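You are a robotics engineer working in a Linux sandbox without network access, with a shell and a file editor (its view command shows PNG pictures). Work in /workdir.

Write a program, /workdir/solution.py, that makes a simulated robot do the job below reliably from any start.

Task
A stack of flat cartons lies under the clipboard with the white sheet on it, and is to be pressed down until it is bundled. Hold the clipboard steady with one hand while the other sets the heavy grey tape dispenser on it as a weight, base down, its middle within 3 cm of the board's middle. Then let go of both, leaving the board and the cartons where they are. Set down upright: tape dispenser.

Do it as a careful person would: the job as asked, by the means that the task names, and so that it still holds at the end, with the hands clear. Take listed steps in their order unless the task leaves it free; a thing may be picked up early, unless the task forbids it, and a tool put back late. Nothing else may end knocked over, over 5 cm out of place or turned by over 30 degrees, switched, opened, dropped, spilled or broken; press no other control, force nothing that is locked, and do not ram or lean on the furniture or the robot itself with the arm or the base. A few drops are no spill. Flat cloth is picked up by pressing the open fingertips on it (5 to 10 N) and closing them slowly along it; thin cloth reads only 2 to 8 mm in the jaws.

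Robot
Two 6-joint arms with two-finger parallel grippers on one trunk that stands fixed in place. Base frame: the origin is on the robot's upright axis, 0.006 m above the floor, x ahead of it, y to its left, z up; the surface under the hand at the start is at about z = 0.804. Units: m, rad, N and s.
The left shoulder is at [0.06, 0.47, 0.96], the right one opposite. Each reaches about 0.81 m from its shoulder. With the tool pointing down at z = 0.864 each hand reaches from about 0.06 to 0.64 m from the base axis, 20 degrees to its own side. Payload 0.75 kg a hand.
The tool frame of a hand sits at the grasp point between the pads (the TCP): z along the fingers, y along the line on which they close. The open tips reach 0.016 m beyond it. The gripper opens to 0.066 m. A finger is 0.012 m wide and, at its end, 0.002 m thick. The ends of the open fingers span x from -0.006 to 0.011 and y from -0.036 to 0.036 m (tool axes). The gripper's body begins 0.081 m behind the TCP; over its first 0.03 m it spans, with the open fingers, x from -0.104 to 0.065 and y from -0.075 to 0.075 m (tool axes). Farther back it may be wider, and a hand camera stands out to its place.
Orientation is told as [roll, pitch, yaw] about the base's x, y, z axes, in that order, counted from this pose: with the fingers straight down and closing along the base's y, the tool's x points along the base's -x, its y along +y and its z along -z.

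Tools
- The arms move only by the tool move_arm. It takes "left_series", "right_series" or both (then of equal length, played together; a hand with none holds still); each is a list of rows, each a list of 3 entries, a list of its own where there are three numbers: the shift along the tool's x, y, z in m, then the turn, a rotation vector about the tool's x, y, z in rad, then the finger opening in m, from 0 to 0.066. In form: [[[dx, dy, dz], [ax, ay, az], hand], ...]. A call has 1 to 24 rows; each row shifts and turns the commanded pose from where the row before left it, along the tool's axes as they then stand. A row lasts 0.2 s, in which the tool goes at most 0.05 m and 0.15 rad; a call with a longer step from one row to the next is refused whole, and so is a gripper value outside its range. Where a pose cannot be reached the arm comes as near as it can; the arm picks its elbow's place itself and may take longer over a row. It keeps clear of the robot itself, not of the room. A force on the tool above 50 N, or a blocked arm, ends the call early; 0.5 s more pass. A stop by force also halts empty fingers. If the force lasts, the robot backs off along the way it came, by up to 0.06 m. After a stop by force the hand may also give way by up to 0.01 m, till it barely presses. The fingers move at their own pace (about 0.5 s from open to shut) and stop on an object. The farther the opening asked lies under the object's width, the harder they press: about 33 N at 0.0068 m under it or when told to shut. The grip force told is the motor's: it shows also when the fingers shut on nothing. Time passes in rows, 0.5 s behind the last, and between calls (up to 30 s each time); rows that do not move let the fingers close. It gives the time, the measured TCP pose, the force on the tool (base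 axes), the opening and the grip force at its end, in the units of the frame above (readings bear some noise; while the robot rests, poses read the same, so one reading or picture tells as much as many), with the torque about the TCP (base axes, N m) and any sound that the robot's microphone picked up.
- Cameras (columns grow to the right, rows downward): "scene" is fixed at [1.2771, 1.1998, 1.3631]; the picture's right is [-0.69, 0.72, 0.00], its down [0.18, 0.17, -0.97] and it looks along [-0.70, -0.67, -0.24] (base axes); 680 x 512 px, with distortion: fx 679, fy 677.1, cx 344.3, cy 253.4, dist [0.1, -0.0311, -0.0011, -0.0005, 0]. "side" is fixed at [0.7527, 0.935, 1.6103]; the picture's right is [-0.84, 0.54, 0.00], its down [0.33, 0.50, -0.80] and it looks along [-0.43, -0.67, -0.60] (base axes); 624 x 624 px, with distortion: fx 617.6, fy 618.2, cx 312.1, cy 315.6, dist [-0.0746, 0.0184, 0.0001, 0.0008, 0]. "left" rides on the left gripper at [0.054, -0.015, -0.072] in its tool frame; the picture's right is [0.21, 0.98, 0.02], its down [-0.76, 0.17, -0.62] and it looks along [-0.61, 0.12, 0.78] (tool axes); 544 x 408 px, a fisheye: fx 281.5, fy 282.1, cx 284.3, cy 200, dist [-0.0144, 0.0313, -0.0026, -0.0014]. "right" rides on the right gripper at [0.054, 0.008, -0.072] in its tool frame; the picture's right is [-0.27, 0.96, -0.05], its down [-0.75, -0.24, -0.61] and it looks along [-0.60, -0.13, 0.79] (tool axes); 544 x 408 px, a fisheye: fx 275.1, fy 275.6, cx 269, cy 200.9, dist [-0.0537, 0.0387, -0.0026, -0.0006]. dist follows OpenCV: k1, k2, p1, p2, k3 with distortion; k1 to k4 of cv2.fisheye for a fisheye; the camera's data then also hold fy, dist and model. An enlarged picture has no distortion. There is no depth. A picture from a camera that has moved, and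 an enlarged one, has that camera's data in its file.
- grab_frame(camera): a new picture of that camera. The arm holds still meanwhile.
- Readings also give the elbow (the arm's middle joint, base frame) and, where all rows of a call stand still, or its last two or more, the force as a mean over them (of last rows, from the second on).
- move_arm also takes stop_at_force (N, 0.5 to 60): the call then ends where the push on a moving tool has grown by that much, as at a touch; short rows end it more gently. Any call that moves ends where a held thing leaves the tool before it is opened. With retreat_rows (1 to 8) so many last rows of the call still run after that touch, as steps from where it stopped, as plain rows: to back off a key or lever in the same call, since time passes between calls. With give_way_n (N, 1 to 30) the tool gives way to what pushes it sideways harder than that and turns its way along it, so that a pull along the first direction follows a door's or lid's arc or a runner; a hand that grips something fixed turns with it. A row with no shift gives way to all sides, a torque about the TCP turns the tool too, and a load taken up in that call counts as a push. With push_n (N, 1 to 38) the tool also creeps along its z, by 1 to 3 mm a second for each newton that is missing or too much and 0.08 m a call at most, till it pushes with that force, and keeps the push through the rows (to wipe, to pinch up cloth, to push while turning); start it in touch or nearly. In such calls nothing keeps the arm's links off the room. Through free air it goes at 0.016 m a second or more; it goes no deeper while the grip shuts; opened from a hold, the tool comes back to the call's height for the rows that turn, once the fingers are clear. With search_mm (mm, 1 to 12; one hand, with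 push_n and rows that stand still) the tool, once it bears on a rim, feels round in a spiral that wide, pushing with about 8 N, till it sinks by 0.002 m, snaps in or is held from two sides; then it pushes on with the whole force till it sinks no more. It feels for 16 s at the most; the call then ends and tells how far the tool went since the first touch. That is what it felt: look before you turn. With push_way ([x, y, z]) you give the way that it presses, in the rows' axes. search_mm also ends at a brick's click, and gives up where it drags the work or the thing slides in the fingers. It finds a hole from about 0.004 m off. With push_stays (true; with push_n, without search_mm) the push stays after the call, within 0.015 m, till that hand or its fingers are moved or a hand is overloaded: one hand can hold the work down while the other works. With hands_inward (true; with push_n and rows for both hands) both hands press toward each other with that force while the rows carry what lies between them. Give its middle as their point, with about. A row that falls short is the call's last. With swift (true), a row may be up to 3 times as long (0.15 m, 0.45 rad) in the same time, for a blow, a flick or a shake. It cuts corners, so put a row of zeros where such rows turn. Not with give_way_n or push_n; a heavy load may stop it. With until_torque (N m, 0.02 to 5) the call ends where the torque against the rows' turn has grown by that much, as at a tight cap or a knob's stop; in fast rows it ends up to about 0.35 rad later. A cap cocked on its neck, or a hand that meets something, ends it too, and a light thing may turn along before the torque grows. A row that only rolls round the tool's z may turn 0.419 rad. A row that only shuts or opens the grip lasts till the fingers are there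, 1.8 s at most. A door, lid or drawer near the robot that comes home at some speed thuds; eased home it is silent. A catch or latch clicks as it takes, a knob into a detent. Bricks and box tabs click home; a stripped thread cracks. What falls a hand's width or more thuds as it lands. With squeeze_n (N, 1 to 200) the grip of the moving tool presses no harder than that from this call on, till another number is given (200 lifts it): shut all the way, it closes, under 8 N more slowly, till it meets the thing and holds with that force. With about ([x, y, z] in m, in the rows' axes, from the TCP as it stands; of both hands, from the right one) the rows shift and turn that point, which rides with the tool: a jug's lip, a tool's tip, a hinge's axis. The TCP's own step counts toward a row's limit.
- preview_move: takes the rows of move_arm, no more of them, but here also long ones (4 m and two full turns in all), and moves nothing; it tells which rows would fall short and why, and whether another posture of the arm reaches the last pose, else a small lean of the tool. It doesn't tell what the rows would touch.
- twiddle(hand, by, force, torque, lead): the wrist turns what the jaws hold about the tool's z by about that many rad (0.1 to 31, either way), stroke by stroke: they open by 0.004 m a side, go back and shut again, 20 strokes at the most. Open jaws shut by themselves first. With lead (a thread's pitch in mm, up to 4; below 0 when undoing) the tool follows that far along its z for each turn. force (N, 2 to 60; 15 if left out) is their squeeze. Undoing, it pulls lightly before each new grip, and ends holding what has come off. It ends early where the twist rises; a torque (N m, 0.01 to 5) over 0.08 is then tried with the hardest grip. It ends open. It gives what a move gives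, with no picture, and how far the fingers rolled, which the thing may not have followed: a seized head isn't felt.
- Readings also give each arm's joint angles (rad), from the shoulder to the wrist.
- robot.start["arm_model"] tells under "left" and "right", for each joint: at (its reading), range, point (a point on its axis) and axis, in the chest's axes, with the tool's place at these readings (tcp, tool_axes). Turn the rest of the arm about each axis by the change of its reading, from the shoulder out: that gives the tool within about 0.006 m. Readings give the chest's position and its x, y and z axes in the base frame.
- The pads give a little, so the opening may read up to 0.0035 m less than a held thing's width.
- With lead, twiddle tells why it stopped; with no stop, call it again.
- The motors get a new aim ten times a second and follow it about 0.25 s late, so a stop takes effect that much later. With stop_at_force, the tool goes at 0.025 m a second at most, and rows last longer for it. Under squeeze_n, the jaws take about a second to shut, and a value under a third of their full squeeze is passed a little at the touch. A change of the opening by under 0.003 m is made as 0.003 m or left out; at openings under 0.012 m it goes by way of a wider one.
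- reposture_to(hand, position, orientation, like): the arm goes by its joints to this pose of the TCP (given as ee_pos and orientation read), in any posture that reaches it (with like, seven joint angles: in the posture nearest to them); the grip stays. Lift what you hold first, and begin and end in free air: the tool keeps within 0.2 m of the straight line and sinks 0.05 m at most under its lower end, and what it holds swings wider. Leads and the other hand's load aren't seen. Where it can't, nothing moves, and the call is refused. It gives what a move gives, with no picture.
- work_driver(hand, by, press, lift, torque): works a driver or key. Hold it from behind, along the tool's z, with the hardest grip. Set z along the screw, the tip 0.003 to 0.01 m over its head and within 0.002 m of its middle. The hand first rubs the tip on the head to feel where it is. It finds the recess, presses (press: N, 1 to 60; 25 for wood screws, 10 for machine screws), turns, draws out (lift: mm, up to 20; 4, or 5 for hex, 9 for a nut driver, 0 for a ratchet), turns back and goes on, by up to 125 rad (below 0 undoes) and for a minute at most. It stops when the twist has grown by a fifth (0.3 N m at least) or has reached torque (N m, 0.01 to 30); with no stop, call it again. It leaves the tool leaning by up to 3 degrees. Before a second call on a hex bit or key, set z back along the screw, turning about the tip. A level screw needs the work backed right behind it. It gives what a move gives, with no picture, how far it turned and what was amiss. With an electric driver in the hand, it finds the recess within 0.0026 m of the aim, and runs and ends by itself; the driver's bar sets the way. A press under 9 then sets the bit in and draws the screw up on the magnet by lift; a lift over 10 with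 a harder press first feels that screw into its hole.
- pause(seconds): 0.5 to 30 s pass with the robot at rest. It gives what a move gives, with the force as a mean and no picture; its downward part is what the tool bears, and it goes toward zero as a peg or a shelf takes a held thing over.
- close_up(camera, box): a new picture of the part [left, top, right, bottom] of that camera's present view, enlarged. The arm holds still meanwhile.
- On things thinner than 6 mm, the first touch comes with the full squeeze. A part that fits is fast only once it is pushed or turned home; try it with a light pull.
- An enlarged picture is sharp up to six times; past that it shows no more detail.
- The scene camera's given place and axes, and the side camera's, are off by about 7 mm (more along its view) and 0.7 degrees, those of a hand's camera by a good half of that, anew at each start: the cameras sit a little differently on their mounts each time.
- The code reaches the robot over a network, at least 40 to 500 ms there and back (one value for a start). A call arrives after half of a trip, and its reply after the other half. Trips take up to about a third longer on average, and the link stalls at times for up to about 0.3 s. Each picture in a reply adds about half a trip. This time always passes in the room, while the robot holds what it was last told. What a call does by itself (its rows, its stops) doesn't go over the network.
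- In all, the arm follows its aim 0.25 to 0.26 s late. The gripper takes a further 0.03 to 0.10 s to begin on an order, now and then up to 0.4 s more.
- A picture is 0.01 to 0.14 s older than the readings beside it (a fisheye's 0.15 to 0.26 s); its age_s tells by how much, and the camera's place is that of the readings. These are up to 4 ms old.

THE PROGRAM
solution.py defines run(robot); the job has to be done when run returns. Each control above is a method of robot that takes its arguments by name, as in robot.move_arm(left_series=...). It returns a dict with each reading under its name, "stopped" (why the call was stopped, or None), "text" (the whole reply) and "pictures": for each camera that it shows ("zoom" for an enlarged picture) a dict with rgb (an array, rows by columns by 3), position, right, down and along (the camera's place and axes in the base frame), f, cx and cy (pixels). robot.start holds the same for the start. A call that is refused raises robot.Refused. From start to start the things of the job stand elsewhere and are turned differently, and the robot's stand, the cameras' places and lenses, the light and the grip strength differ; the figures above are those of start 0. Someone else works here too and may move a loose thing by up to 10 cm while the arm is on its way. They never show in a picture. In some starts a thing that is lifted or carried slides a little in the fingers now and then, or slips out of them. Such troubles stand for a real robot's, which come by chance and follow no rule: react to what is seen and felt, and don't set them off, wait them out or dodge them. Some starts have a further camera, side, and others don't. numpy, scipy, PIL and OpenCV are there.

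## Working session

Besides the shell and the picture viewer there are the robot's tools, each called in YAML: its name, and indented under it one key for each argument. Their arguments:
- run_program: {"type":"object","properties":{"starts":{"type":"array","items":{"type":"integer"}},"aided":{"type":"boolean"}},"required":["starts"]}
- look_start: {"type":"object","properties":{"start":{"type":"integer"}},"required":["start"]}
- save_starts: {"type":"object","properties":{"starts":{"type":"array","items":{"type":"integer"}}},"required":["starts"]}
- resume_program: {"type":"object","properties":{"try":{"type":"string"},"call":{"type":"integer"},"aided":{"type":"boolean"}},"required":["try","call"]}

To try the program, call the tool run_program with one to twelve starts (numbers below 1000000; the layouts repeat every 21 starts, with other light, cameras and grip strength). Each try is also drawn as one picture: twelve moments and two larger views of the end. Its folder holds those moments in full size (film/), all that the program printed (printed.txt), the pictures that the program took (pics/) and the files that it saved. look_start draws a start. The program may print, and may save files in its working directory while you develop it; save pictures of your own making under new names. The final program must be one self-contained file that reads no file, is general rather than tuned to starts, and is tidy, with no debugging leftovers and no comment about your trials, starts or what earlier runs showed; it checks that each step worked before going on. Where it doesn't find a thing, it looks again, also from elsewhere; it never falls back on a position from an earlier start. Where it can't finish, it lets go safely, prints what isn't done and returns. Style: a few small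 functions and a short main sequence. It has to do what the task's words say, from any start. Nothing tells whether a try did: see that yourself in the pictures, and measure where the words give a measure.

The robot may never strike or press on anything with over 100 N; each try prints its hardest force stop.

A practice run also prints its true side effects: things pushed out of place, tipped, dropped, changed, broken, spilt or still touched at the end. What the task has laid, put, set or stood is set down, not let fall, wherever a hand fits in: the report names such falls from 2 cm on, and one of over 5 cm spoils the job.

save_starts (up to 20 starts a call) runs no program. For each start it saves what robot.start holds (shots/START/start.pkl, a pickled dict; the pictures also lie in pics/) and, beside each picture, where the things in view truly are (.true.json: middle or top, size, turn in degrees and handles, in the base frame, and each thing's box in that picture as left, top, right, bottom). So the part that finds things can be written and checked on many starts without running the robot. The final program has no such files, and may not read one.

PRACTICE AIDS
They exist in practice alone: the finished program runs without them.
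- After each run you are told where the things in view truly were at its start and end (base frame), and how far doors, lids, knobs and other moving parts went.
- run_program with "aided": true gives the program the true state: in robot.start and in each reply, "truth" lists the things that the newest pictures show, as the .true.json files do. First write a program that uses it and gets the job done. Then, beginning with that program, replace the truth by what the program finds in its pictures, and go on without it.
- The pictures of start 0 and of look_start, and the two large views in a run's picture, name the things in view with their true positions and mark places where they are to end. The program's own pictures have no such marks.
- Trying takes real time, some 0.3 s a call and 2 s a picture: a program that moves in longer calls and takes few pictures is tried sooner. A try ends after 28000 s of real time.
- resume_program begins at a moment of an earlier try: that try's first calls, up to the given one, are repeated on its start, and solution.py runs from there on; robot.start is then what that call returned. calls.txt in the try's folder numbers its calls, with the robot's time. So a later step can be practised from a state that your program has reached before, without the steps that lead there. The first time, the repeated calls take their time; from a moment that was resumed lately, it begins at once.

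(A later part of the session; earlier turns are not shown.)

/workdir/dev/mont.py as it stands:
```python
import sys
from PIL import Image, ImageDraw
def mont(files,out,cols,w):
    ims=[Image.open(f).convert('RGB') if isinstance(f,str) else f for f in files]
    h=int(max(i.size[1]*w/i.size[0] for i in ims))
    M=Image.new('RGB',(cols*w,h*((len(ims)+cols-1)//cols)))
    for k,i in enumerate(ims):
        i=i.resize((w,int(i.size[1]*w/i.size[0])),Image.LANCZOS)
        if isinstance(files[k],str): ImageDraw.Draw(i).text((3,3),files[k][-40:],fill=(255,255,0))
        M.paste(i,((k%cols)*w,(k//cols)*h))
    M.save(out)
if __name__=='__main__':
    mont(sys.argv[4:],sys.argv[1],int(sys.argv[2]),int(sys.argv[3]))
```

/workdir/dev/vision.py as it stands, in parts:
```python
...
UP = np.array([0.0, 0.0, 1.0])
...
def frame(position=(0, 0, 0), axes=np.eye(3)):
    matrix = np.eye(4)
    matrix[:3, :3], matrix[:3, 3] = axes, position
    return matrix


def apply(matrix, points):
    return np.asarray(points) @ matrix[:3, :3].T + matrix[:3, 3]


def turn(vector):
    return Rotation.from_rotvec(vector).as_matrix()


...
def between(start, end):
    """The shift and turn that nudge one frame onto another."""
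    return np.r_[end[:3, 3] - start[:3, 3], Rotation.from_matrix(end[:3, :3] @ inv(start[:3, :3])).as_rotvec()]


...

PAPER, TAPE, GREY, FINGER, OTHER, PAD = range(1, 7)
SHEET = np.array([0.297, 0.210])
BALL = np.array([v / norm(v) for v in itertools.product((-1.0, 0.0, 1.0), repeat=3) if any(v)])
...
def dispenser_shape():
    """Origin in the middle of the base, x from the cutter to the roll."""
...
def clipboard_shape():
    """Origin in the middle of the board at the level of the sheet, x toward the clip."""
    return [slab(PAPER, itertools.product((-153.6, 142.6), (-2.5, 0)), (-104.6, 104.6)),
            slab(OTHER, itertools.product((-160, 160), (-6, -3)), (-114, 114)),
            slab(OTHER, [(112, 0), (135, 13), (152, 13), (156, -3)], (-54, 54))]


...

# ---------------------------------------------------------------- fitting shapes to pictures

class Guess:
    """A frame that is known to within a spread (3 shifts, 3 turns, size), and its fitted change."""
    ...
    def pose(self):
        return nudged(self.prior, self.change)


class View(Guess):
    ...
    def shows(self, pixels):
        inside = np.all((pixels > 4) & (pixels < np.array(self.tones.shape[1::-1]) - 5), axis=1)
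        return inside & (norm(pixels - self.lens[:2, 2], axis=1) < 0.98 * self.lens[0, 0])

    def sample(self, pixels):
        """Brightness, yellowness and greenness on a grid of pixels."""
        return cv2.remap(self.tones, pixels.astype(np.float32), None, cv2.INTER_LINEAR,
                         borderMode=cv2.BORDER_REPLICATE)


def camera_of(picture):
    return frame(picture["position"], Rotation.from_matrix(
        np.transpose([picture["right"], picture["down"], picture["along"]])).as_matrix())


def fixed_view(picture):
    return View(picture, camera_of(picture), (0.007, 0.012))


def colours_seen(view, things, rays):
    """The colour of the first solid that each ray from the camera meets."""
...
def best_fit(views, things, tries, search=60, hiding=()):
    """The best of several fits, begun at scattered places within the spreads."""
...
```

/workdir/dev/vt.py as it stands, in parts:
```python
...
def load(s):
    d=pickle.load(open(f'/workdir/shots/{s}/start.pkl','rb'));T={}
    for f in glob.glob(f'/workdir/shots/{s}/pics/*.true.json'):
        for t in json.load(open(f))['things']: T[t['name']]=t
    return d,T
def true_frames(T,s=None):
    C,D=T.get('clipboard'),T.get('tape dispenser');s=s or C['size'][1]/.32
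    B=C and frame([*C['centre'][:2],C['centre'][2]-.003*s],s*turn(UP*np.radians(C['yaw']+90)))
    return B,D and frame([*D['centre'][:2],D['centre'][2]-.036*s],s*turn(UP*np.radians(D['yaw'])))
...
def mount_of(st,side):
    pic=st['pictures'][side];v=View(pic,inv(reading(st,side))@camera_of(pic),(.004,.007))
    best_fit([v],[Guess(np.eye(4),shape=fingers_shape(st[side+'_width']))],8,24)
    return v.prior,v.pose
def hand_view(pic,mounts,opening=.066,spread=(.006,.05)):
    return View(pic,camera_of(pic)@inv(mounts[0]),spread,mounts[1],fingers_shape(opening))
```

View /workdir/dev/a.png

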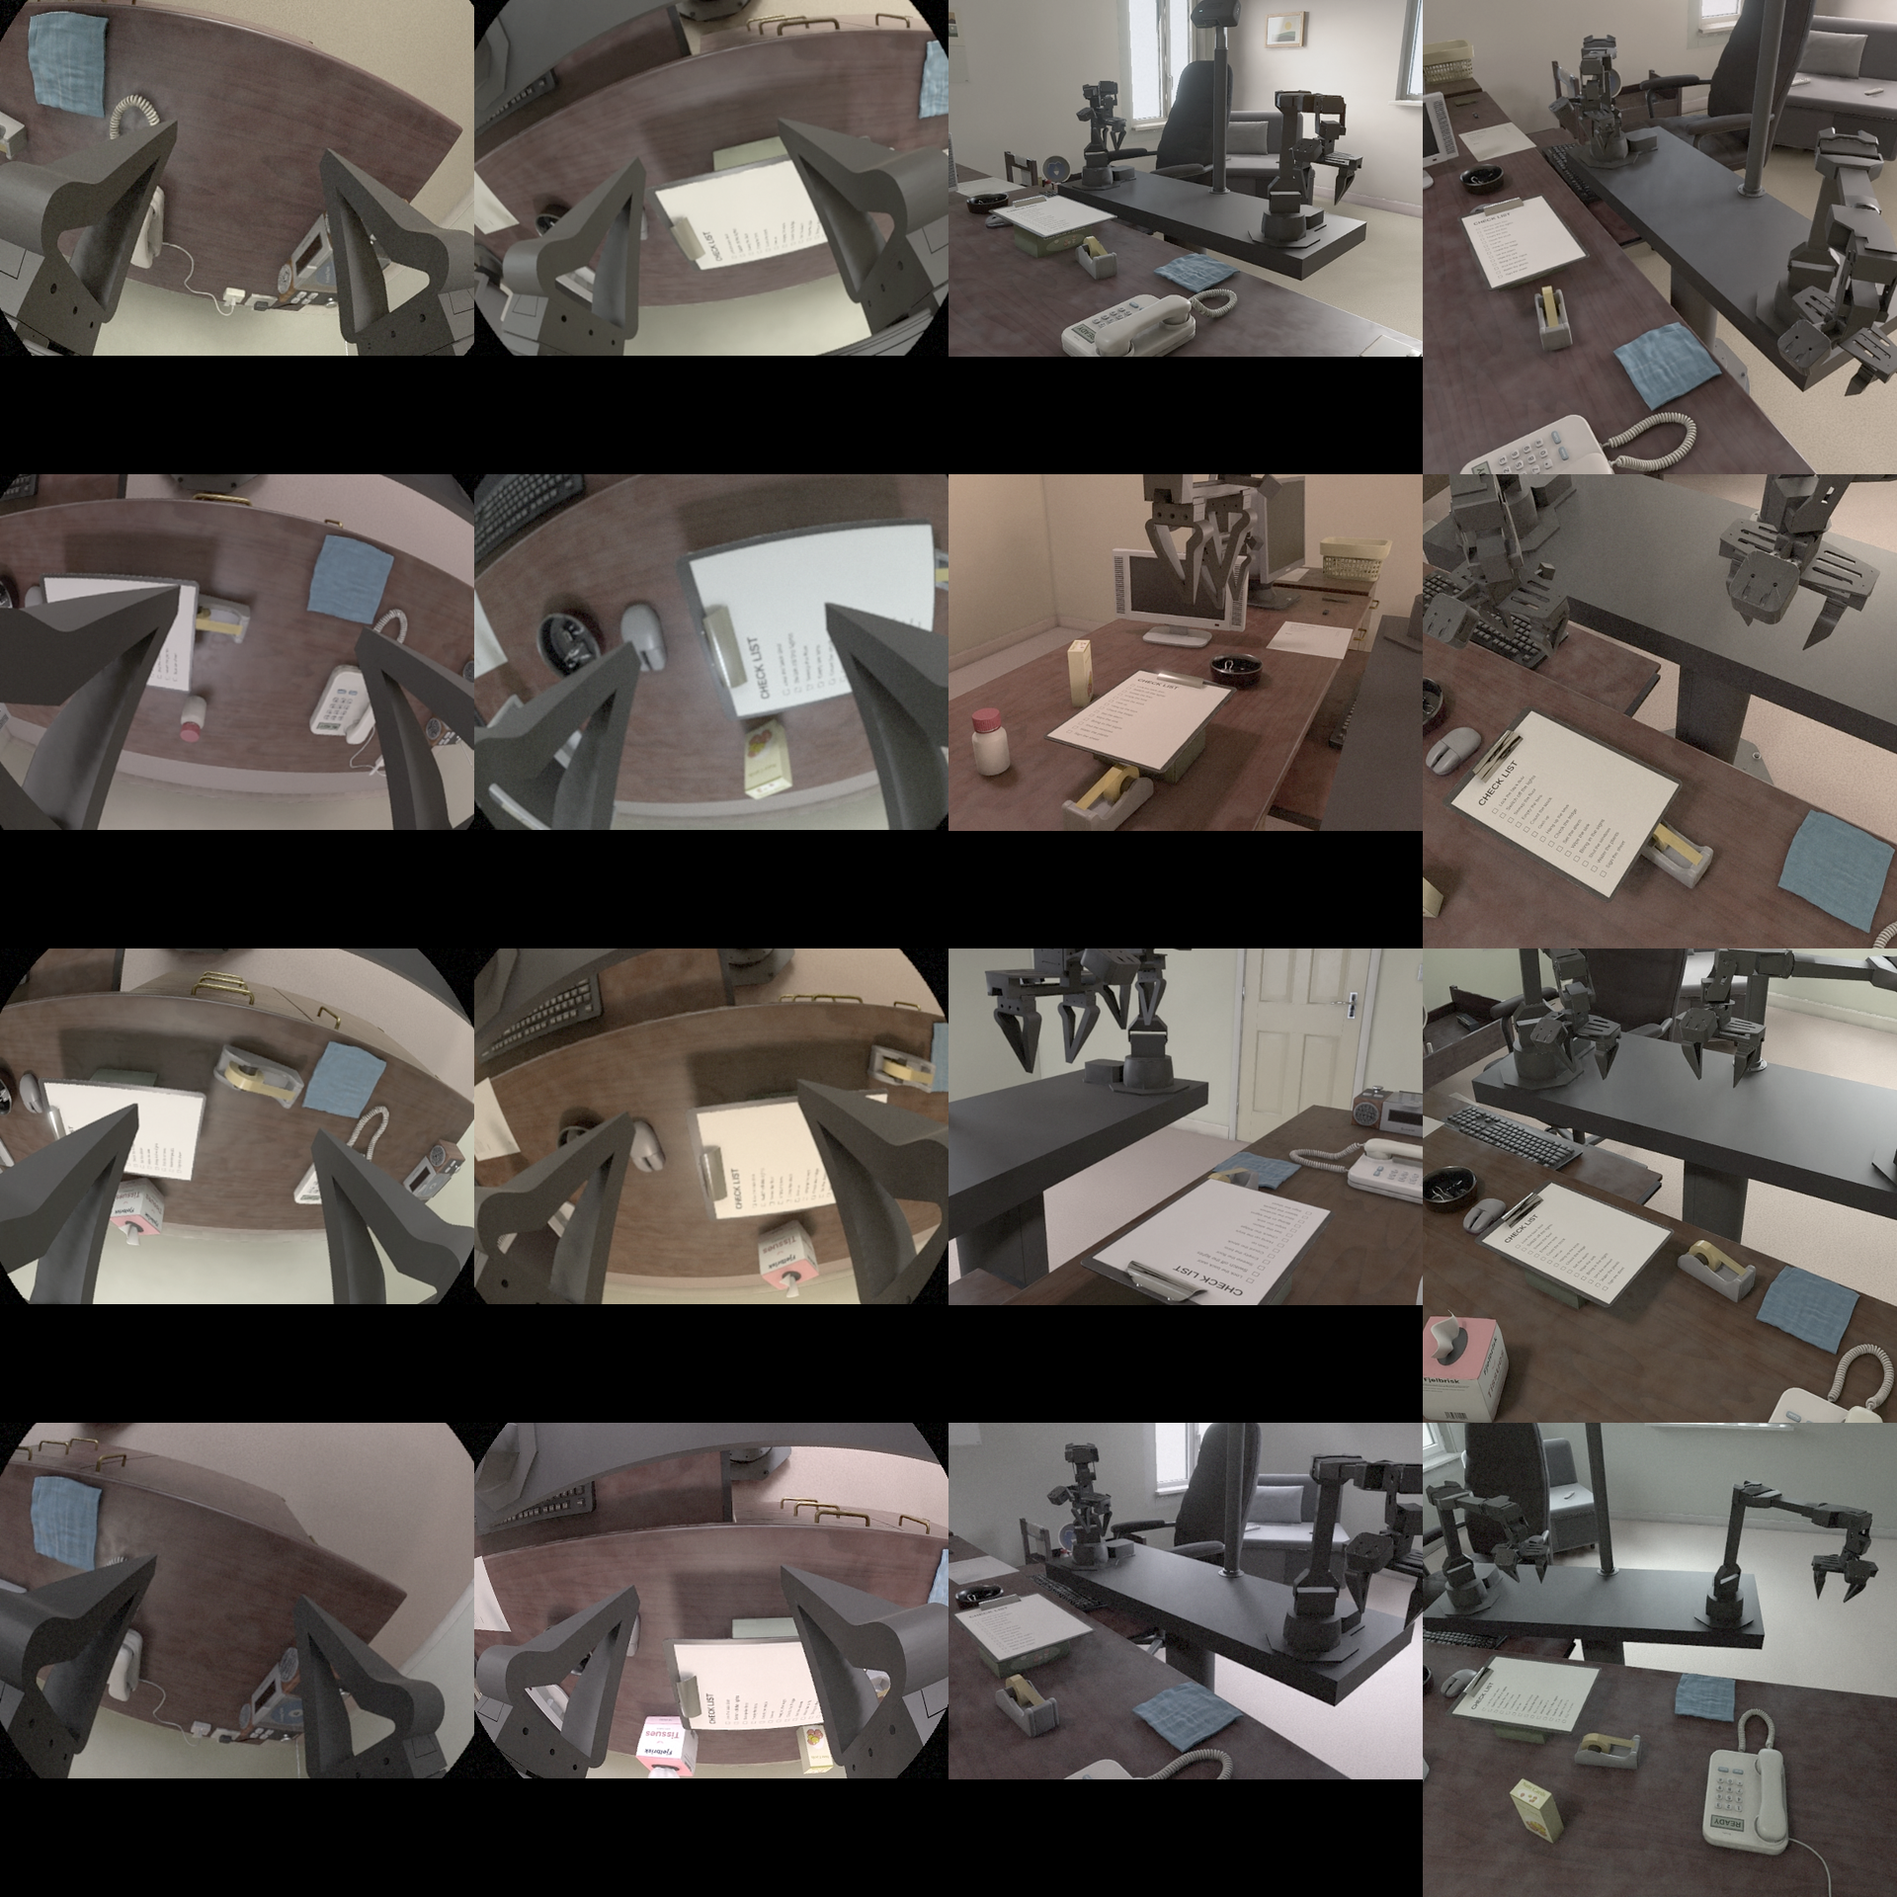

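```bash
cd /workdir; cat > dev/find.py <<'E'


# ---------------------------------------------------------------- finding things

def patches(views, tone, size, heights, cell):
    """Yields frames in which a level rectangle of that size stands out by a tone, the best first."""
    grid = np.mgrid[-0.3:1.0:cell, -1.3:1.3:cell, 0:1].T[0]
    span = np.arange(-round(0.8 * size[0] / cell), round(0.8 * size[0] / cell) + 1) * cell
    best, where = np.zeros(grid.shape[:2]), np.zeros((*grid.shape[:2], 2))
    for height in heights:
        plan = sum(view.tone_at(grid + height * UP, tone) for view in views)
        for yaw in np.radians(range(0, 180, 10)):
            x, y = (np.add.outer(span * np.sin(a), span * np.cos(a)) for a in (yaw, yaw + np.pi / 2))
            inner, outer = ((abs(x) < size[0] / 2 + k * cell) & (abs(y) < size[1] / 2 + k * cell) for k in (0, 3))
            inside, *sides = (cv2.filter2D(plan, -1, part / part.sum())
                              for part in (inner, outer & ~inner & (y > 0), outer & ~inner & (y < 0)))
            score = inside - np.maximum(*sides)
            where[score > best] = height, yaw
            best = np.maximum(best, score)
    while best.any():
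        peak = np.unravel_index(np.argmax(best), best.shape)
        yield frame(grid[peak] + where[peak][0] * UP, turn(where[peak][1] * UP))
        best[norm(grid - grid[peak], axis=2) < size[0] / 2] = 0


def clip_showing(views, pose):
    """How much a clip darkens the sheet at the end that the frame's x points to."""
    spots = apply(pose, [[(x, y, 0) for y in np.linspace(-0.04, 0.04, 9)] for x in (0.132, -0.132)])
    ends = np.array([view.tone_at(spots, BRIGHT) * view.clear(spots) for view in views])
    ...


def spot_board(views):
    """The clipboard: a white sheet with a clip on one end."""
    found = []
    for place in itertools.islice(patches(views, BRIGHT, SHEET, np.arange(0.7, 1.0, 0.02), 0.01), 4):
        for half_turn in (0, np.pi):
            board = Guess(place @ frame(axes=turn(half_turn * UP)), [0.03, 0.03, 0.03, 0, 0, 0.1, 0.05], CLIPBOARD)
            shares = best_fit(views, [board], 1, 40)
            found.append((shares[:, 0], board, [v.change for v in views]))
    return found
E
python - <<'E'
s=open('/workdir/dev/vision.py').read()
s=s.replace('''                         borderMode=cv2.BORDER_REPLICATE)
''','''                         borderMode=cv2.BORDER_REPLICATE)

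    def tone_at(self, grid, tone):
        """One tone on a grid of points in the room, and zero where they are out of the picture."""
        pixels = self.pixels(apply(inv(self.camera), grid.reshape(-1, 3)))
        return self.sample(pixels.reshape(*grid.shape[:2], 2))[..., tone] * self.shows(pixels).reshape(grid.shape[:2])
''')
s=s.replace("SHEET = np","BRIGHT, YELLOW = 0, 1\nSHEET = np")
s=s.replace('''

# ---------------------------------------------------------------- fitting''','''

CLIPBOARD, DISPENSER = clipboard_shape(), dispenser_shape()


# ---------------------------------------------------------------- fitting''')
open('/workdir/dev/vision.py','w').write(s)
E
cat > dev/t6.py <<'E'
from vt import *
exec(open('/workdir/dev/find.py').read())
from multiprocessing import Pool
def mounts(s):
    f=f'/workdir/shots/{s}/mounts.pkl'
    if not os.path.exists(f):
        d,T=load(s);pickle.dump({k:mount_of(d,k) for k in('left','right')},open(f,'wb'))
    return pickle.load(open(f,'rb'))
def views_of(s,side=True):
    d,T=load(s);M=mounts(s);P=d['pictures']
    return [hand_view(P[k],M[k]) for k in('left','right')]+[fixed_view(P[k]) for k in (('scene','side') if side else ('scene',)) if k in P],T
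def one(a):
    s,side=a
    V,T=views_of(s,side);B,D=true_frames(T);t=time.time()
    F=spot_board(V);o=f'{s} {len(V)} t{time.time()-t:.1f} '
    for i,(sh,b,ch) in enumerate(F):
        e=between(B,b.pose)
        if norm(e[:3])<.06 and abs(e[5])<.5: o+=f'| TRUE#{i} {sh} e{np.round(e[:3]*1000)} {np.degrees(e[5]):.1f} s{100*(norm(b.pose[:3,0])/norm(B[:3,0])-1):.1f} '
        elif norm(e[:3])<.06: o+=f'| flip {sh.sum():.2f} '
        elif sh.sum()>.9: o+=f'| {sh.sum():.2f} {b.pose[:3,3]}'
    return o
if __name__=='__main__':
    with Pool(2) as p:
        for o in p.imap(one,[(s,int(sys.argv[1])) for s in range(40)]): print(o)
E
cd dev; time python t6.py 0
```

```text
0 3 t2.8 | flip 0.84 | flip 0.76 | 1.95 [ 0.4  -0.88  0.8 ]| 1.74 [ 0.4  -0.88  0.8 ]
1 3 t3.0 | flip 2.85 | TRUE#1 [0.99 1.   1.  ] e[-3. -2.  3.] 0.3 s-0.7 | 2.14 [ 0.48 -0.17  0.78]| 2.35 [ 0.48 -0.17  0.78]| 2.00 [ 0.28 -0.84  0.75]| 1.68 [ 0.29 -0.82  0.73]| 1.53 [ 0.3  -0.72  0.76]| 1.64 [ 0.31 -0.72  0.76]
2 3 t3.1 | flip 2.91 | TRUE#1 [0.97 1.   1.  ] e[ 1.  3. -2.] 0.1 s0.0 | 2.04 [ 0.52 -0.16  0.73]| 2.15 [ 0.52 -0.17  0.74]| 1.71 [0.49 0.05 0.8 ]| 1.26 [0.5  0.08 0.77]
3 3 t3.2 | flip 2.79 | TRUE#1 [1. 1. 1.] e[-6.  4.  2.] -0.3 s-0.4 | 1.74 [0.25 0.3  0.81]| 1.75 [0.26 0.28 0.8 ]| 1.59 [0.29 0.02 0.94]| 1.72 [0.29 0.01 0.94]
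4 3 t2.9 | flip 2.89 | TRUE#1 [1.   1.   0.97] e[-1. -8. -9.] -1.4 s1.1 | 1.00 [ 0.34 -0.8   0.73]| 1.00 [ 0.34 -0.81  0.73]| 1.49 [0.5  0.07 0.77]| 1.90 [0.5  0.04 0.77]
5 3 t3.1 | flip 2.78 | TRUE#1 [1.   1.   0.97] e[ 2.  2. -9.] -1.9 s2.3 | 1.09 [0.58 0.9  0.79]
6 3 t3.1 | flip 2.87 | TRUE#1 [1. 1. 1.] e[-3. -1.  1.] -0.2 s-0.4 | 2.32 [ 0.53 -0.03  0.76]| 2.25 [ 0.54 -0.04  0.76]| 1.96 [ 0.43 -0.71  0.74]| 1.92 [ 0.43 -0.72  0.73]| 1.30 [0.61 0.2  0.69]| 1.19 [0.59 0.2  0.69]
7 3 t3.2 | flip 2.67 | TRUE#1 [0.9 1.  1. ] e[  6. -17.  -3.] 0.3 s0.5 | 2.26 [ 0.54 -0.2   0.75]| 2.40 [ 0.53 -0.18  0.76]| 1.56 [0.51 0.03 0.83]| 1.70 [0.52 0.02 0.85]
8 3 t3.1 | flip 2.84 | TRUE#1 [1. 1. 1.] e[ 2. -7. -6.] 0.2 s1.1 | 1.90 [ 0.52 -0.23  0.73]| 1.88 [ 0.52 -0.24  0.74]| 1.59 [ 0.49 -0.    0.83]| 1.36 [0.48 0.03 0.87]| 1.77 [ 0.31 -0.83  0.71]| 1.80 [ 0.31 -0.84  0.71]
9 3 t3.0 | flip 2.83 | TRUE#1 [1. 1. 1.] e[ 2. -2.  1.] -0.2 s-0.2 | 2.06 [ 0.5  -0.2   0.77]| 2.29 [ 0.5  -0.23  0.77]
10 3 t3.2 | flip 2.86 | TRUE#1 [1. 1. 1.] e[ 3. -1.  5.] -0.1 s-0.5 | 1.70 [ 0.65 -0.01  0.73]| 1.84 [ 0.63 -0.03  0.71]| 0.92 [0.35 0.17 0.88]
11 3 t3.0 | flip 2.38 | TRUE#1 [0.71 1.   0.95] e[  0. -11.   9.] -0.6 s-1.0 | 1.38 [ 0.75 -0.01  0.69]
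12 3 t3.2 | flip 1.39 | TRUE#1 [1.   1.   0.98] e[ 0.  2. -0.] -0.1 s1.6 | 1.04 [0.8  0.   0.68]| 1.28 [0.83 0.   0.7 ]
13 3 t3.0 | TRUE#0 [1. 0. 1.] e[-8. 10.  5.] 1.1 s-0.2 | flip 1.73 | 0.97 [0.55 0.92 0.77]| 1.00 [0.55 0.9  0.77]| 1.15 [0.22 0.89 0.95]| 1.20 [0.25 0.89 0.93]| 1.86 [1.04 0.75 0.84]| 1.82 [1.04 0.75 0.85]
14 3 t3.2 | flip 2.84 | TRUE#1 [0.95 1.   1.  ] e[-8.  6.  4.] -0.2 s-1.7 | 1.09 [ 0.48 -0.1   0.79]| 1.27 [ 0.47 -0.1   0.79]| 1.06 [0.5  0.14 0.7 ]| 1.22 [0.5  0.13 0.7 ]
15 3 t3.2 | flip 2.80 | TRUE#1 [1.   1.   0.96] e[-1.  7. -0.] 0.4 s0.9 | 1.07 [ 0.42 -0.22  0.75]| 0.90 [ 0.41 -0.21  0.76]
16 3 t2.8 | flip 0.38 | flip 0.58 | 1.20 [0.21 0.67 0.75]| 1.91 [ 0.34 -0.76  0.81]| 1.88 [ 0.35 -0.77  0.8 ]
17 3 t2.7 | flip 1.07 | flip 1.06 | 1.00 [0.62 0.12 0.98]| 2.00 [ 0.49 -0.76  0.86]
18 3 t3.0 | flip 2.85 | TRUE#1 [1. 1. 1.] e[ 2. -9. -5.] 0.4 s1.1 | 1.68 [ 0.51 -0.15  0.74]| 1.84 [ 0.51 -0.1   0.75]
19 3 t3.2 | flip 2.55 | TRUE#1 [0.72 1.   1.  ] e[-5. -4. -4.] -0.6 s0.6 | 1.96 [ 0.52 -0.16  0.74]| 1.99 [ 0.53 -0.16  0.76]| 1.62 [0.51 0.02 0.82]| 1.14 [0.53 0.09 0.79]| 1.15 [0.29 0.12 0.97]| 1.07 [0.26 0.13 0.97]
20 3 t2.9 | flip 0.92 | 1.90 [ 0.44 -0.84  0.84]| 1.94 [ 0.45 -0.84  0.85]| 1.20 [ 0.58 -0.06  0.93]| 1.34 [ 0.58 -0.08  0.93]
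21 3 t3.1 | 1.05 [ 0.8  -0.06  0.69]| 1.41 [ 0.82 -0.03  0.7 ]| flip 1.42 | 1.24 [ 0.96 -0.02  0.67]| flip 2.40 | TRUE#7 [0.92 0.89 1.  ] e[ 2.  7. -2.] 0.4 s-0.1 
22 3 t3.1 | flip 2.57 | TRUE#1 [1.   1.   0.78] e[ 1.  0. -3.] 0.4 s1.0 | 0.90 [0.26 0.38 0.77]| 1.02 [0.26 0.25 0.77]
23 3 t3.2 | flip 2.77 | TRUE#1 [0.99 1.   1.  ] e[ 0. -0. -1.] -0.8 s-0.0 | 1.82 [ 0.37 -0.75  0.73]| 1.81 [ 0.38 -0.76  0.73]
24 3 t2.9 | flip 2.72 | TRUE#1 [0.99 1.   1.  ] e[-4.  2. -1.] -0.3 s0.5 | 2.16 [ 0.44 -0.16  0.74]| 2.17 [ 0.44 -0.17  0.74]
25 3 t2.8 | flip 2.85 | TRUE#1 [1.   1.   0.92] e[ 2. -4. -5.] 0.8 s1.5 | 1.82 [ 0.5  -0.13  0.78]| 1.65 [ 0.5  -0.14  0.78]| 1.55 [0.51 0.06 0.74]| TRUE#5 [0.29 0.86 1.  ] e[  5.  39. -37.] 0.5 s7.8 | 1.24 [0.64 0.55 0.73]| 1.29 [0.64 0.54 0.71]
26 3 t2.0 | flip 2.88 | TRUE#1 [1.   1.   0.97] e[ 2.  5. -4.] 0.6 s0.7 
27 3 t2.2 | flip 2.85 | TRUE#1 [1.   1.   0.99] e[-4. -0. -3.] 0.0 s0.2 | 1.15 [0.37 0.08 0.85]| 0.93 [ 0.73 -0.03  0.97]| 1.23 [0.48 0.19 0.87]| 1.04 [0.49 0.21 0.87]
28 3 t2.1 | 1.89 [ 0.58 -0.13  0.78]| 1.93 [ 0.56 -0.14  0.75]| flip 2.69 | TRUE#3 [0.98 0.69 1.  ] e[-9. 25. 16.] 0.9 s-5.5 | 2.00 [ 0.34 -0.86  0.74]| 2.00 [ 0.34 -0.86  0.74]| 2.00 [ 0.32 -0.73  0.78]| 2.00 [ 0.32 -0.73  0.78]
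29 3 t2.1 | flip 2.85 | TRUE#1 [1. 1. 1.] e[ 0. -6. -2.] -0.4 s0.5 | 1.04 [0.37 0.29 0.98]| 0.98 [ 0.48 -0.25  0.75]| 1.72 [ 0.49 -0.24  0.73]
30 3 t2.1 | flip 2.81 | TRUE#1 [0.85 1.   1.  ] e[ 4.  4. -1.] 0.2 s0.4 | 2.23 [ 0.49 -0.18  0.78]| 2.38 [ 0.49 -0.2   0.77]| 1.19 [0.22 0.39 0.72]| 1.30 [0.22 0.42 0.72]
31 3 t2.1 | flip 2.93 | TRUE#1 [1. 1. 1.] e[-2. -2.  2.] 0.9 s-0.9 | 1.27 [0.16 0.31 0.7 ]| 1.32 [0.16 0.31 0.7 ]
32 3 t2.2 | 0.96 [0.76 0.   0.7 ]| 1.32 [0.76 0.   0.7 ]| flip 2.70 | TRUE#3 [0.89 0.82 1.  ] e[-8. 11. -5.] -1.4 s-1.0 | 2.23 [ 0.51 -0.15  0.89]| 2.05 [ 0.51 -0.15  0.89]| 0.93 [ 0.61 -0.13  0.99]
33 3 t2.1 | flip 2.77 | TRUE#1 [1.   1.   0.98] e[-2.  3. -8.] -0.3 s0.1 | 1.11 [0.8  0.   0.68]| 1.42 [0.82 0.02 0.7 ]| 0.97 [0.36 0.25 0.97]| 0.90 [0.34 0.25 0.97]
34 3 t1.9 | TRUE#0 [0.37 0.   0.35] e[ 29. -47.  19.] 24.7 s-7.7 | 0.98 [1.04 0.66 0.87]| 1.00 [1.04 0.66 0.87]
35 3 t2.1 | flip 2.94 | TRUE#1 [1. 1. 1.] e[-3.  3. -1.] -0.4 s0.6 | 1.00 [ 0.42 -0.8   0.76]| 1.44 [ 0.53 -0.1   0.69]| 1.77 [ 0.53 -0.11  0.69]| 1.06 [0.45 0.05 0.78]
36 3 t3.1 | flip 2.82 | TRUE#1 [1. 1. 1.] e[-6.  7. -1.] 0.9 s-0.2 | 1.78 [ 0.53 -0.    0.77]| 2.08 [ 0.53 -0.05  0.78]| 1.57 [ 0.57 -0.25  0.69]| 1.57 [ 0.56 -0.26  0.69]
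37 3 t2.9 | 1.05 [ 0.6  -0.06  0.86]| flip 1.16 | 1.75 [ 0.36 -0.81  0.79]| 1.85 [ 0.37 -0.81  0.79]| 1.34 [0.58 0.05 0.93]| 1.50 [0.58 0.03 0.93]| 1.01 [ 0.35 -0.95  0.73]
38 3 t2.9 | 1.15 [ 0.59 -0.1   0.87]| 1.14 [ 0.59 -0.11  0.86]| 1.62 [ 0.46 -0.98  0.77]| 0.93 [ 0.87 -0.11  0.78]| 1.33 [ 0.9  -0.09  0.72]| 1.09 [ 0.46 -0.79  0.81]| 1.93 [ 0.45 -0.8   0.83]
39 3 t3.2 | flip 2.98 | TRUE#1 [1. 1. 1.] e[ 3. -8. -4.] 0.4 s2.0 | 0.92 [0.43 0.13 0.86]| 1.00 [0.43 0.16 0.87]| 0.91 [ 0.29 -0.18  0.95]| 1.01 [ 0.29 -0.17  0.94]| 1.34 [ 0.15 -0.26  0.71]| 1.23 [ 0.14 -0.26  0.7 ]
real	1m10.704s
user	2m18.333s
sys	0m0.421s
```

```bash
cd /workdir; cat > dev/find.py <<'E'


# ---------------------------------------------------------------- finding things

def patches(views, tone, size, heights, cell):
    """Yields frames in which a level rectangle of that size stands out by a tone, the best first."""
    grid = np.mgrid[-0.3:1.0:cell, -1.3:1.3:cell, 0:1].T[0]
    span = np.arange(-round(0.8 * size[0] / cell), round(0.8 * size[0] / cell) + 1) * cell
    best, where = np.zeros(grid.shape[:2]), np.zeros((*grid.shape[:2], 2))
    for height in heights:
        plan = np.float32(sum(view.tone_at(grid + height * UP, tone) for view in views))
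        for yaw in np.radians(range(0, 180, 10)):
            x, y = (np.add.outer(span * np.sin(a), span * np.cos(a)) for a in (yaw, yaw + np.pi / 2))
            beyond = np.array([x - size[0] / 2, -x - size[0] / 2, y - size[1] / 2, -y - size[1] / 2])
            parts = [beyond.max(axis=0) <= 0, *((beyond > 0) & (beyond.max(axis=0) < 3 * cell))]
            inside, *sides = (cv2.filter2D(plan, -1, np.float32(part / part.sum())) for part in parts)
            score = inside - np.max(sides, axis=0)
            where[score > best] = height, yaw
            best = np.maximum(best, score)
    while best.any():
        peak = np.unravel_index(np.argmax(best), best.shape)
        yield frame(grid[peak] + where[peak][0] * UP, turn(where[peak][1] * UP))
        best[norm(grid - grid[peak], axis=2) < size[0] / 2] = 0


def clip_darkness(view, board):
    """How much darker than the paper the clip is in a view, or zero if it is out of sight."""
    grid = apply(board.pose, np.mgrid[-0.135:0.14:0.01, -0.09:0.1:0.01, 0:1].T[0])
    bright = view.tone_at(grid, BRIGHT).ravel()
    seen = colours_seen(view, [view, board], apply(inv(view.camera), grid.reshape(-1, 3))) * (bright > 0)
    if PAPER not in seen or CLIP not in seen:
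        return 0.0
    return 1 - np.median(bright[seen == CLIP]) / np.median(bright[seen == PAPER])


def spot_board(views):
    """The clipboard: a white sheet with a clip on one end."""
    found = []
    for place in itertools.islice(patches(views, BRIGHT, SHEET, np.arange(0.7, 1.0, 0.02), 0.01), 3):
        for quarters in range(4):
            board = Guess(place @ frame(axes=turn(quarters * np.pi / 2 * UP)), [0.03, 0.03, 0.03, 0, 0, 0.1, 0.05], CLIPBOARD)
            shares = best_fit(views, [board], 2, 40)[:, 0]
            found.append((shares, np.array([clip_darkness(view, board) for view in views]), board, [v.change for v in views]))
    return found
E
sed -i 's/PAPER, TAPE, GREY, FINGER, OTHER, PAD = range(1, 7)/PAPER, TAPE, GREY, FINGER, OTHER, PAD, CLIP = range(1, 8)/; s/slab(OTHER, \[(112, 0)/slab(CLIP, [(112, 0)/' dev/vision.py
python - <<'E'
s=open('/workdir/dev/t6.py').read()
a=s.index("    for i,(sh,b,ch)");b=s.index("    return o")
s=s[:a]+'''    F.sort(key=lambda f:-np.sum(f[0]**2*(1+f[1])))
    n=0
    for i,(sh,cd,b,ch) in enumerate(F):
        e=between(B,b.pose);ok=norm(e[:3])<.06 and abs(e[5])<.5
        if i==0 and ok: o+=f'| TRUE {sh} {cd} e{np.round(e[:3]*1000)} {np.degrees(e[5]):.1f} s{100*(norm(b.pose[:3,0])/norm(B[:3,0])-1):.1f} '
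        elif not ok and n<1: o+=f'| {"WRONG" if i==0 else ""} {sh} {cd} {b.pose[:3,3]}';n+=1
'''+s[b:]
open('/workdir/dev/t6.py','w').write(s)
E
cd dev; time python t6.py 0
```

```text
0 3 t6.5 | TRUE [0. 1. 1.] [0.   0.41 0.5 ] e[ 5. -2. -6.] 0.3 s0.6 |  [0.   0.97 0.82] [0.   0.   0.32] [ 0.41 -0.87  0.81]
1 3 t7.2 | TRUE [0.99 1.   1.  ] [0.37 0.49 0.58] e[-3. -2.  3.] 0.3 s-0.7 |  [1.   1.   0.85] [-0.04  0.31 -0.04] [ 0.48 -0.07  0.82]
2 3 t6.9 | TRUE [0.97 1.   1.  ] [0.   0.43 0.31] e[ 0.  3. -2.] -0.0 s0.0 |  [1.   1.   0.91] [-0.05 -0.04 -0.01] [ 0.49 -0.04  0.78]
3 3 t7.7 | TRUE [1. 1. 1.] [0.42 0.48 0.51] e[-6.  4.  2.] -0.3 s-0.4 |  [0.9  1.   0.89] [-0.02 -0.02 -0.04] [ 0.45 -0.06  0.79]
4 3 t6.5 | TRUE [1.   1.   0.97] [0.   0.42 0.39] e[-2. -8. -8.] -1.4 s1.0 |  [1.   0.96 0.87] [-0.02  0.07 -0.02] [ 0.49 -0.02  0.8 ]
5 3 t7.2 | TRUE [1. 1. 1.] [0.44 0.54 0.45] e[ 1. 11. -2.] -0.4 s0.4 |  [0.97 0.96 0.86] [-0.02  0.   -0.01] [ 0.52 -0.07  0.8 ]
6 3 t7.1 | TRUE [1. 1. 1.] [0.47 0.42 0.47] e[-3. -1.  1.] -0.1 s-0.4 |  [0.71 0.56 1.  ] [0.54 0.48 0.47] [ 0.54 -0.05  0.75]
7 3 t7.5 | TRUE [0.9 1.  1. ] [0.29 0.49 0.48] e[  6. -19.  -4.] 0.3 s0.7 |  [0.83 0.96 0.85] [ 0.   -0.01 -0.01] [ 0.51 -0.09  0.8 ]
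8 3 t7.4 | TRUE [1. 1. 1.] [0.   0.47 0.51] e[ 2. -6. -5.] 0.3 s1.0 |  [1.   0.98 0.86] [-0.03 -0.03 -0.04] [ 0.52 -0.1   0.79]
9 3 t7.4 | TRUE [1. 1. 1.] [0.32 0.44 0.48] e[ 1. -2.  1.] -0.3 s-0.2 |  [0.99 1.   0.84] [-0.05 -0.02 -0.03] [ 0.49 -0.1   0.8 ]
10 3 t7.2 | TRUE [1. 1. 1.] [0.   0.42 0.54] e[ 2. -0.  5.] -0.1 s-0.6 |  [1.   0.96 0.9 ] [-0.04 -0.01 -0.03] [0.49 0.01 0.78]
11 3 t7.2 | TRUE [1.   0.88 0.58] [0.46 0.39 0.05] e[-29.  -8.  26.] -3.2 s-5.2 |  [0.97 0.79 0.53] [-0.03  0.   -0.01] [ 0.49 -0.03  0.91]
12 3 t6.8 | TRUE [1.   1.   0.98] [0.   0.38 0.42] e[ 0.  2. -0.] -0.1 s1.6 |  [0.88 0.48 0.  ] [-0.02 -0.01  0.  ] [0.82 0.   0.7 ]
13 3 t6.6 | TRUE [1. 0. 1.] [0.58 0.   0.5 ] e[-9. 10.  5.] 1.2 s-0.2 |  [1.   0.   0.83] [0.33 0.   0.16] [1.05 0.75 0.83]
14 3 t6.9 | TRUE [0.95 1.   1.  ] [0.49 0.49 0.65] e[-8.  6.  4.] -0.2 s-1.7 |  [0.98 0.98 0.88] [-0.04 -0.02 -0.04] [ 0.46 -0.02  0.83]
15 3 t7.5 | TRUE [1.   1.   0.96] [0.29 0.46 0.56] e[-1.  7. -0.] 0.4 s0.9 |  [0.96 1.   0.85] [-0.03 -0.02 -0.07] [ 0.53 -0.09  0.81]
16 3 t6.0 | TRUE [0. 1. 1.] [0.   0.57 0.55] e[-2.  9.  2.] -0.2 s-0.5 |  [0.   0.97 0.89] [0.   0.   0.64] [ 0.36 -0.75  0.81]
17 3 t6.2 | TRUE [0.   1.   0.99] [0.   0.48 0.46] e[ 5.  1. -1.] -0.1 s0.9 |  [0.   0.9  0.84] [0.   0.   0.02] [ 0.54 -0.05  0.89]
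18 3 t7.1 | TRUE [1. 1. 1.] [0.   0.45 0.46] e[ 2. -9. -5.] 0.5 s1.2 |  [1.   0.97 0.89] [-0.02 -0.01 -0.01] [ 0.5  -0.04  0.77]
19 3 t7.6 | TRUE [0.72 1.   1.  ] [0.41 0.57 0.59] e[-5. -4. -4.] -0.6 s0.6 |  [0.4  0.65 1.  ] [0.5  0.71 0.59] [ 0.53 -0.15  0.77]
20 3 t6.8 | TRUE [0. 1. 1.] [0.   0.43 0.46] e[-2.  3.  1.] 0.6 s-0.6 |  [0.   0.9  0.86] [ 0. -0. -0.] [ 0.55 -0.15  0.9 ]
21 3 t7.3 | TRUE [1.   1.   0.99] [0.3  0.42 0.61] e[ 3.  2. -2.] 0.2 s0.5 |  [0.97 0.92 0.87] [-0.02 -0.01 -0.12] [ 0.53 -0.06  0.91]
22 3 t7.2 | TRUE [1.   1.   0.79] [0.29 0.44 0.47] e[ 1.  1. -2.] 0.5 s1.0 |  [0.89 1.   0.71] [-0.01 -0.01 -0.05] [ 0.48 -0.07  0.81]
23 3 t7.0 | TRUE [0.99 1.   1.  ] [0.36 0.42 0.37] e[-0. -0. -1.] -0.8 s-0.0 |  [0.9  0.99 0.89] [-0.05 -0.06 -0.1 ] [ 0.49 -0.04  0.78]
24 3 t7.0 | TRUE [0.99 1.   1.  ] [0.44 0.45 0.47] e[-4.  3. -1.] -0.3 s0.4 |  [0.85 0.95 0.91] [-0.03 -0.02 -0.02] [ 0.45 -0.06  0.79]
25 3 t6.8 | TRUE [1. 1. 1.] [0.43 0.45 0.4 ] e[ 1. -2. -1.] 1.1 s0.9 |  [0.96 0.99 0.91] [-0.03 -0.   -0.01] [ 0.5  -0.03  0.78]
26 3 t7.1 | TRUE [1.   1.   0.98] [0.   0.44 0.38] e[ 2.  5. -4.] 0.6 s0.7 |  [1.   0.99 0.89] [-0.04 -0.01 -0.11] [ 0.52 -0.07  0.8 ]
27 3 t7.2 | TRUE [1.   1.   0.99] [0.47 0.63 0.48] e[-4. -0. -3.] 0.0 s0.2 |  [0.93 0.98 0.95] [-0.03 -0.01  0.01] [0.52 0.05 0.79]
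28 3 t7.1 | TRUE [1. 1. 1.] [ 0.11  0.46 -0.11] e[-0. -9.  3.] 0.4 s-1.0 |  [1.   0.99 0.92] [-0.04 -0.01 -0.01] [ 0.51 -0.08  0.81]
29 3 t7.2 | TRUE [0.84 1.   1.  ] [0.18 0.49 0.74] e[ 0. -5. -2.] -0.5 s0.5 |  [0.82 0.53 1.  ] [0.   0.7  0.75] [ 0.5  -0.21  0.75]
30 3 t7.2 | TRUE [0.85 1.   1.  ] [0.32 0.5  0.73] e[ 4.  4. -1.] 0.2 s0.4 |  [0.96 0.99 0.86] [-0.05  0.01 -0.04] [ 0.49 -0.09  0.8 ]
31 3 t7.2 | TRUE [1. 1. 1.] [0.   0.48 0.57] e[-2. -2.  2.] 0.9 s-0.9 |  [1.   1.   0.94] [-0.03 -0.01 -0.02] [0.48 0.01 0.78]
32 3 t6.5 | TRUE [1.   0.88 1.  ] [0.   0.4  0.21] e[-11.  -2.   5.] -0.6 s-1.7 |  [0.95 0.82 0.93] [-0.  0. -0.] [ 0.51 -0.01  0.89]
33 3 t6.3 | TRUE [0.89 0.86 0.98] [0.   0.38 0.49] e[ -9.  11. -10.] -1.4 s0.3 |  [0.86 0.57 0.  ] [0. 0. 0.] [0.82 0.02 0.7 ]
34 3 t6.3 | WRONG [0.74 0.   1.  ] [0.   0.   0.41] [0.44 0.8  0.9 ]
35 3 t6.4 | TRUE [1. 1. 1.] [0.   0.43 0.25] e[-2.  3. -1.] -0.4 s0.6 |  [1.   0.98 0.95] [-0.03 -0.02 -0.04] [ 0.47 -0.02  0.82]
36 3 t7.3 | TRUE [1. 1. 1.] [0.35 0.53 0.16] e[-6.  8. -1.] 0.8 s-0.2 |  [1. 1. 1.] [-0.04 -0.01 -0.01] [ 0.52 -0.1   0.81]
37 3 t6.9 | WRONG [0.   0.95 0.87] [0.   0.   0.66] [ 0.36 -0.87  0.78]
38 3 t7.0 | TRUE [0. 1. 1.] [0.   0.39 0.4 ] e[1. 3. 2.] 0.0 s0.2 |  [0.   1.   0.93] [0.   0.   0.25] [ 0.45 -0.8   0.83]
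39 3 t7.5 | TRUE [1. 1. 1.] [0.   0.45 0.35] e[ 3. -7. -4.] 0.2 s2.1 |  [1.   0.77 0.97] [-0.02  0.5   0.02] [ 0.5  -0.03  0.77]
real	2m23.234s
user	4m34.676s
sys	0m0.486s
```

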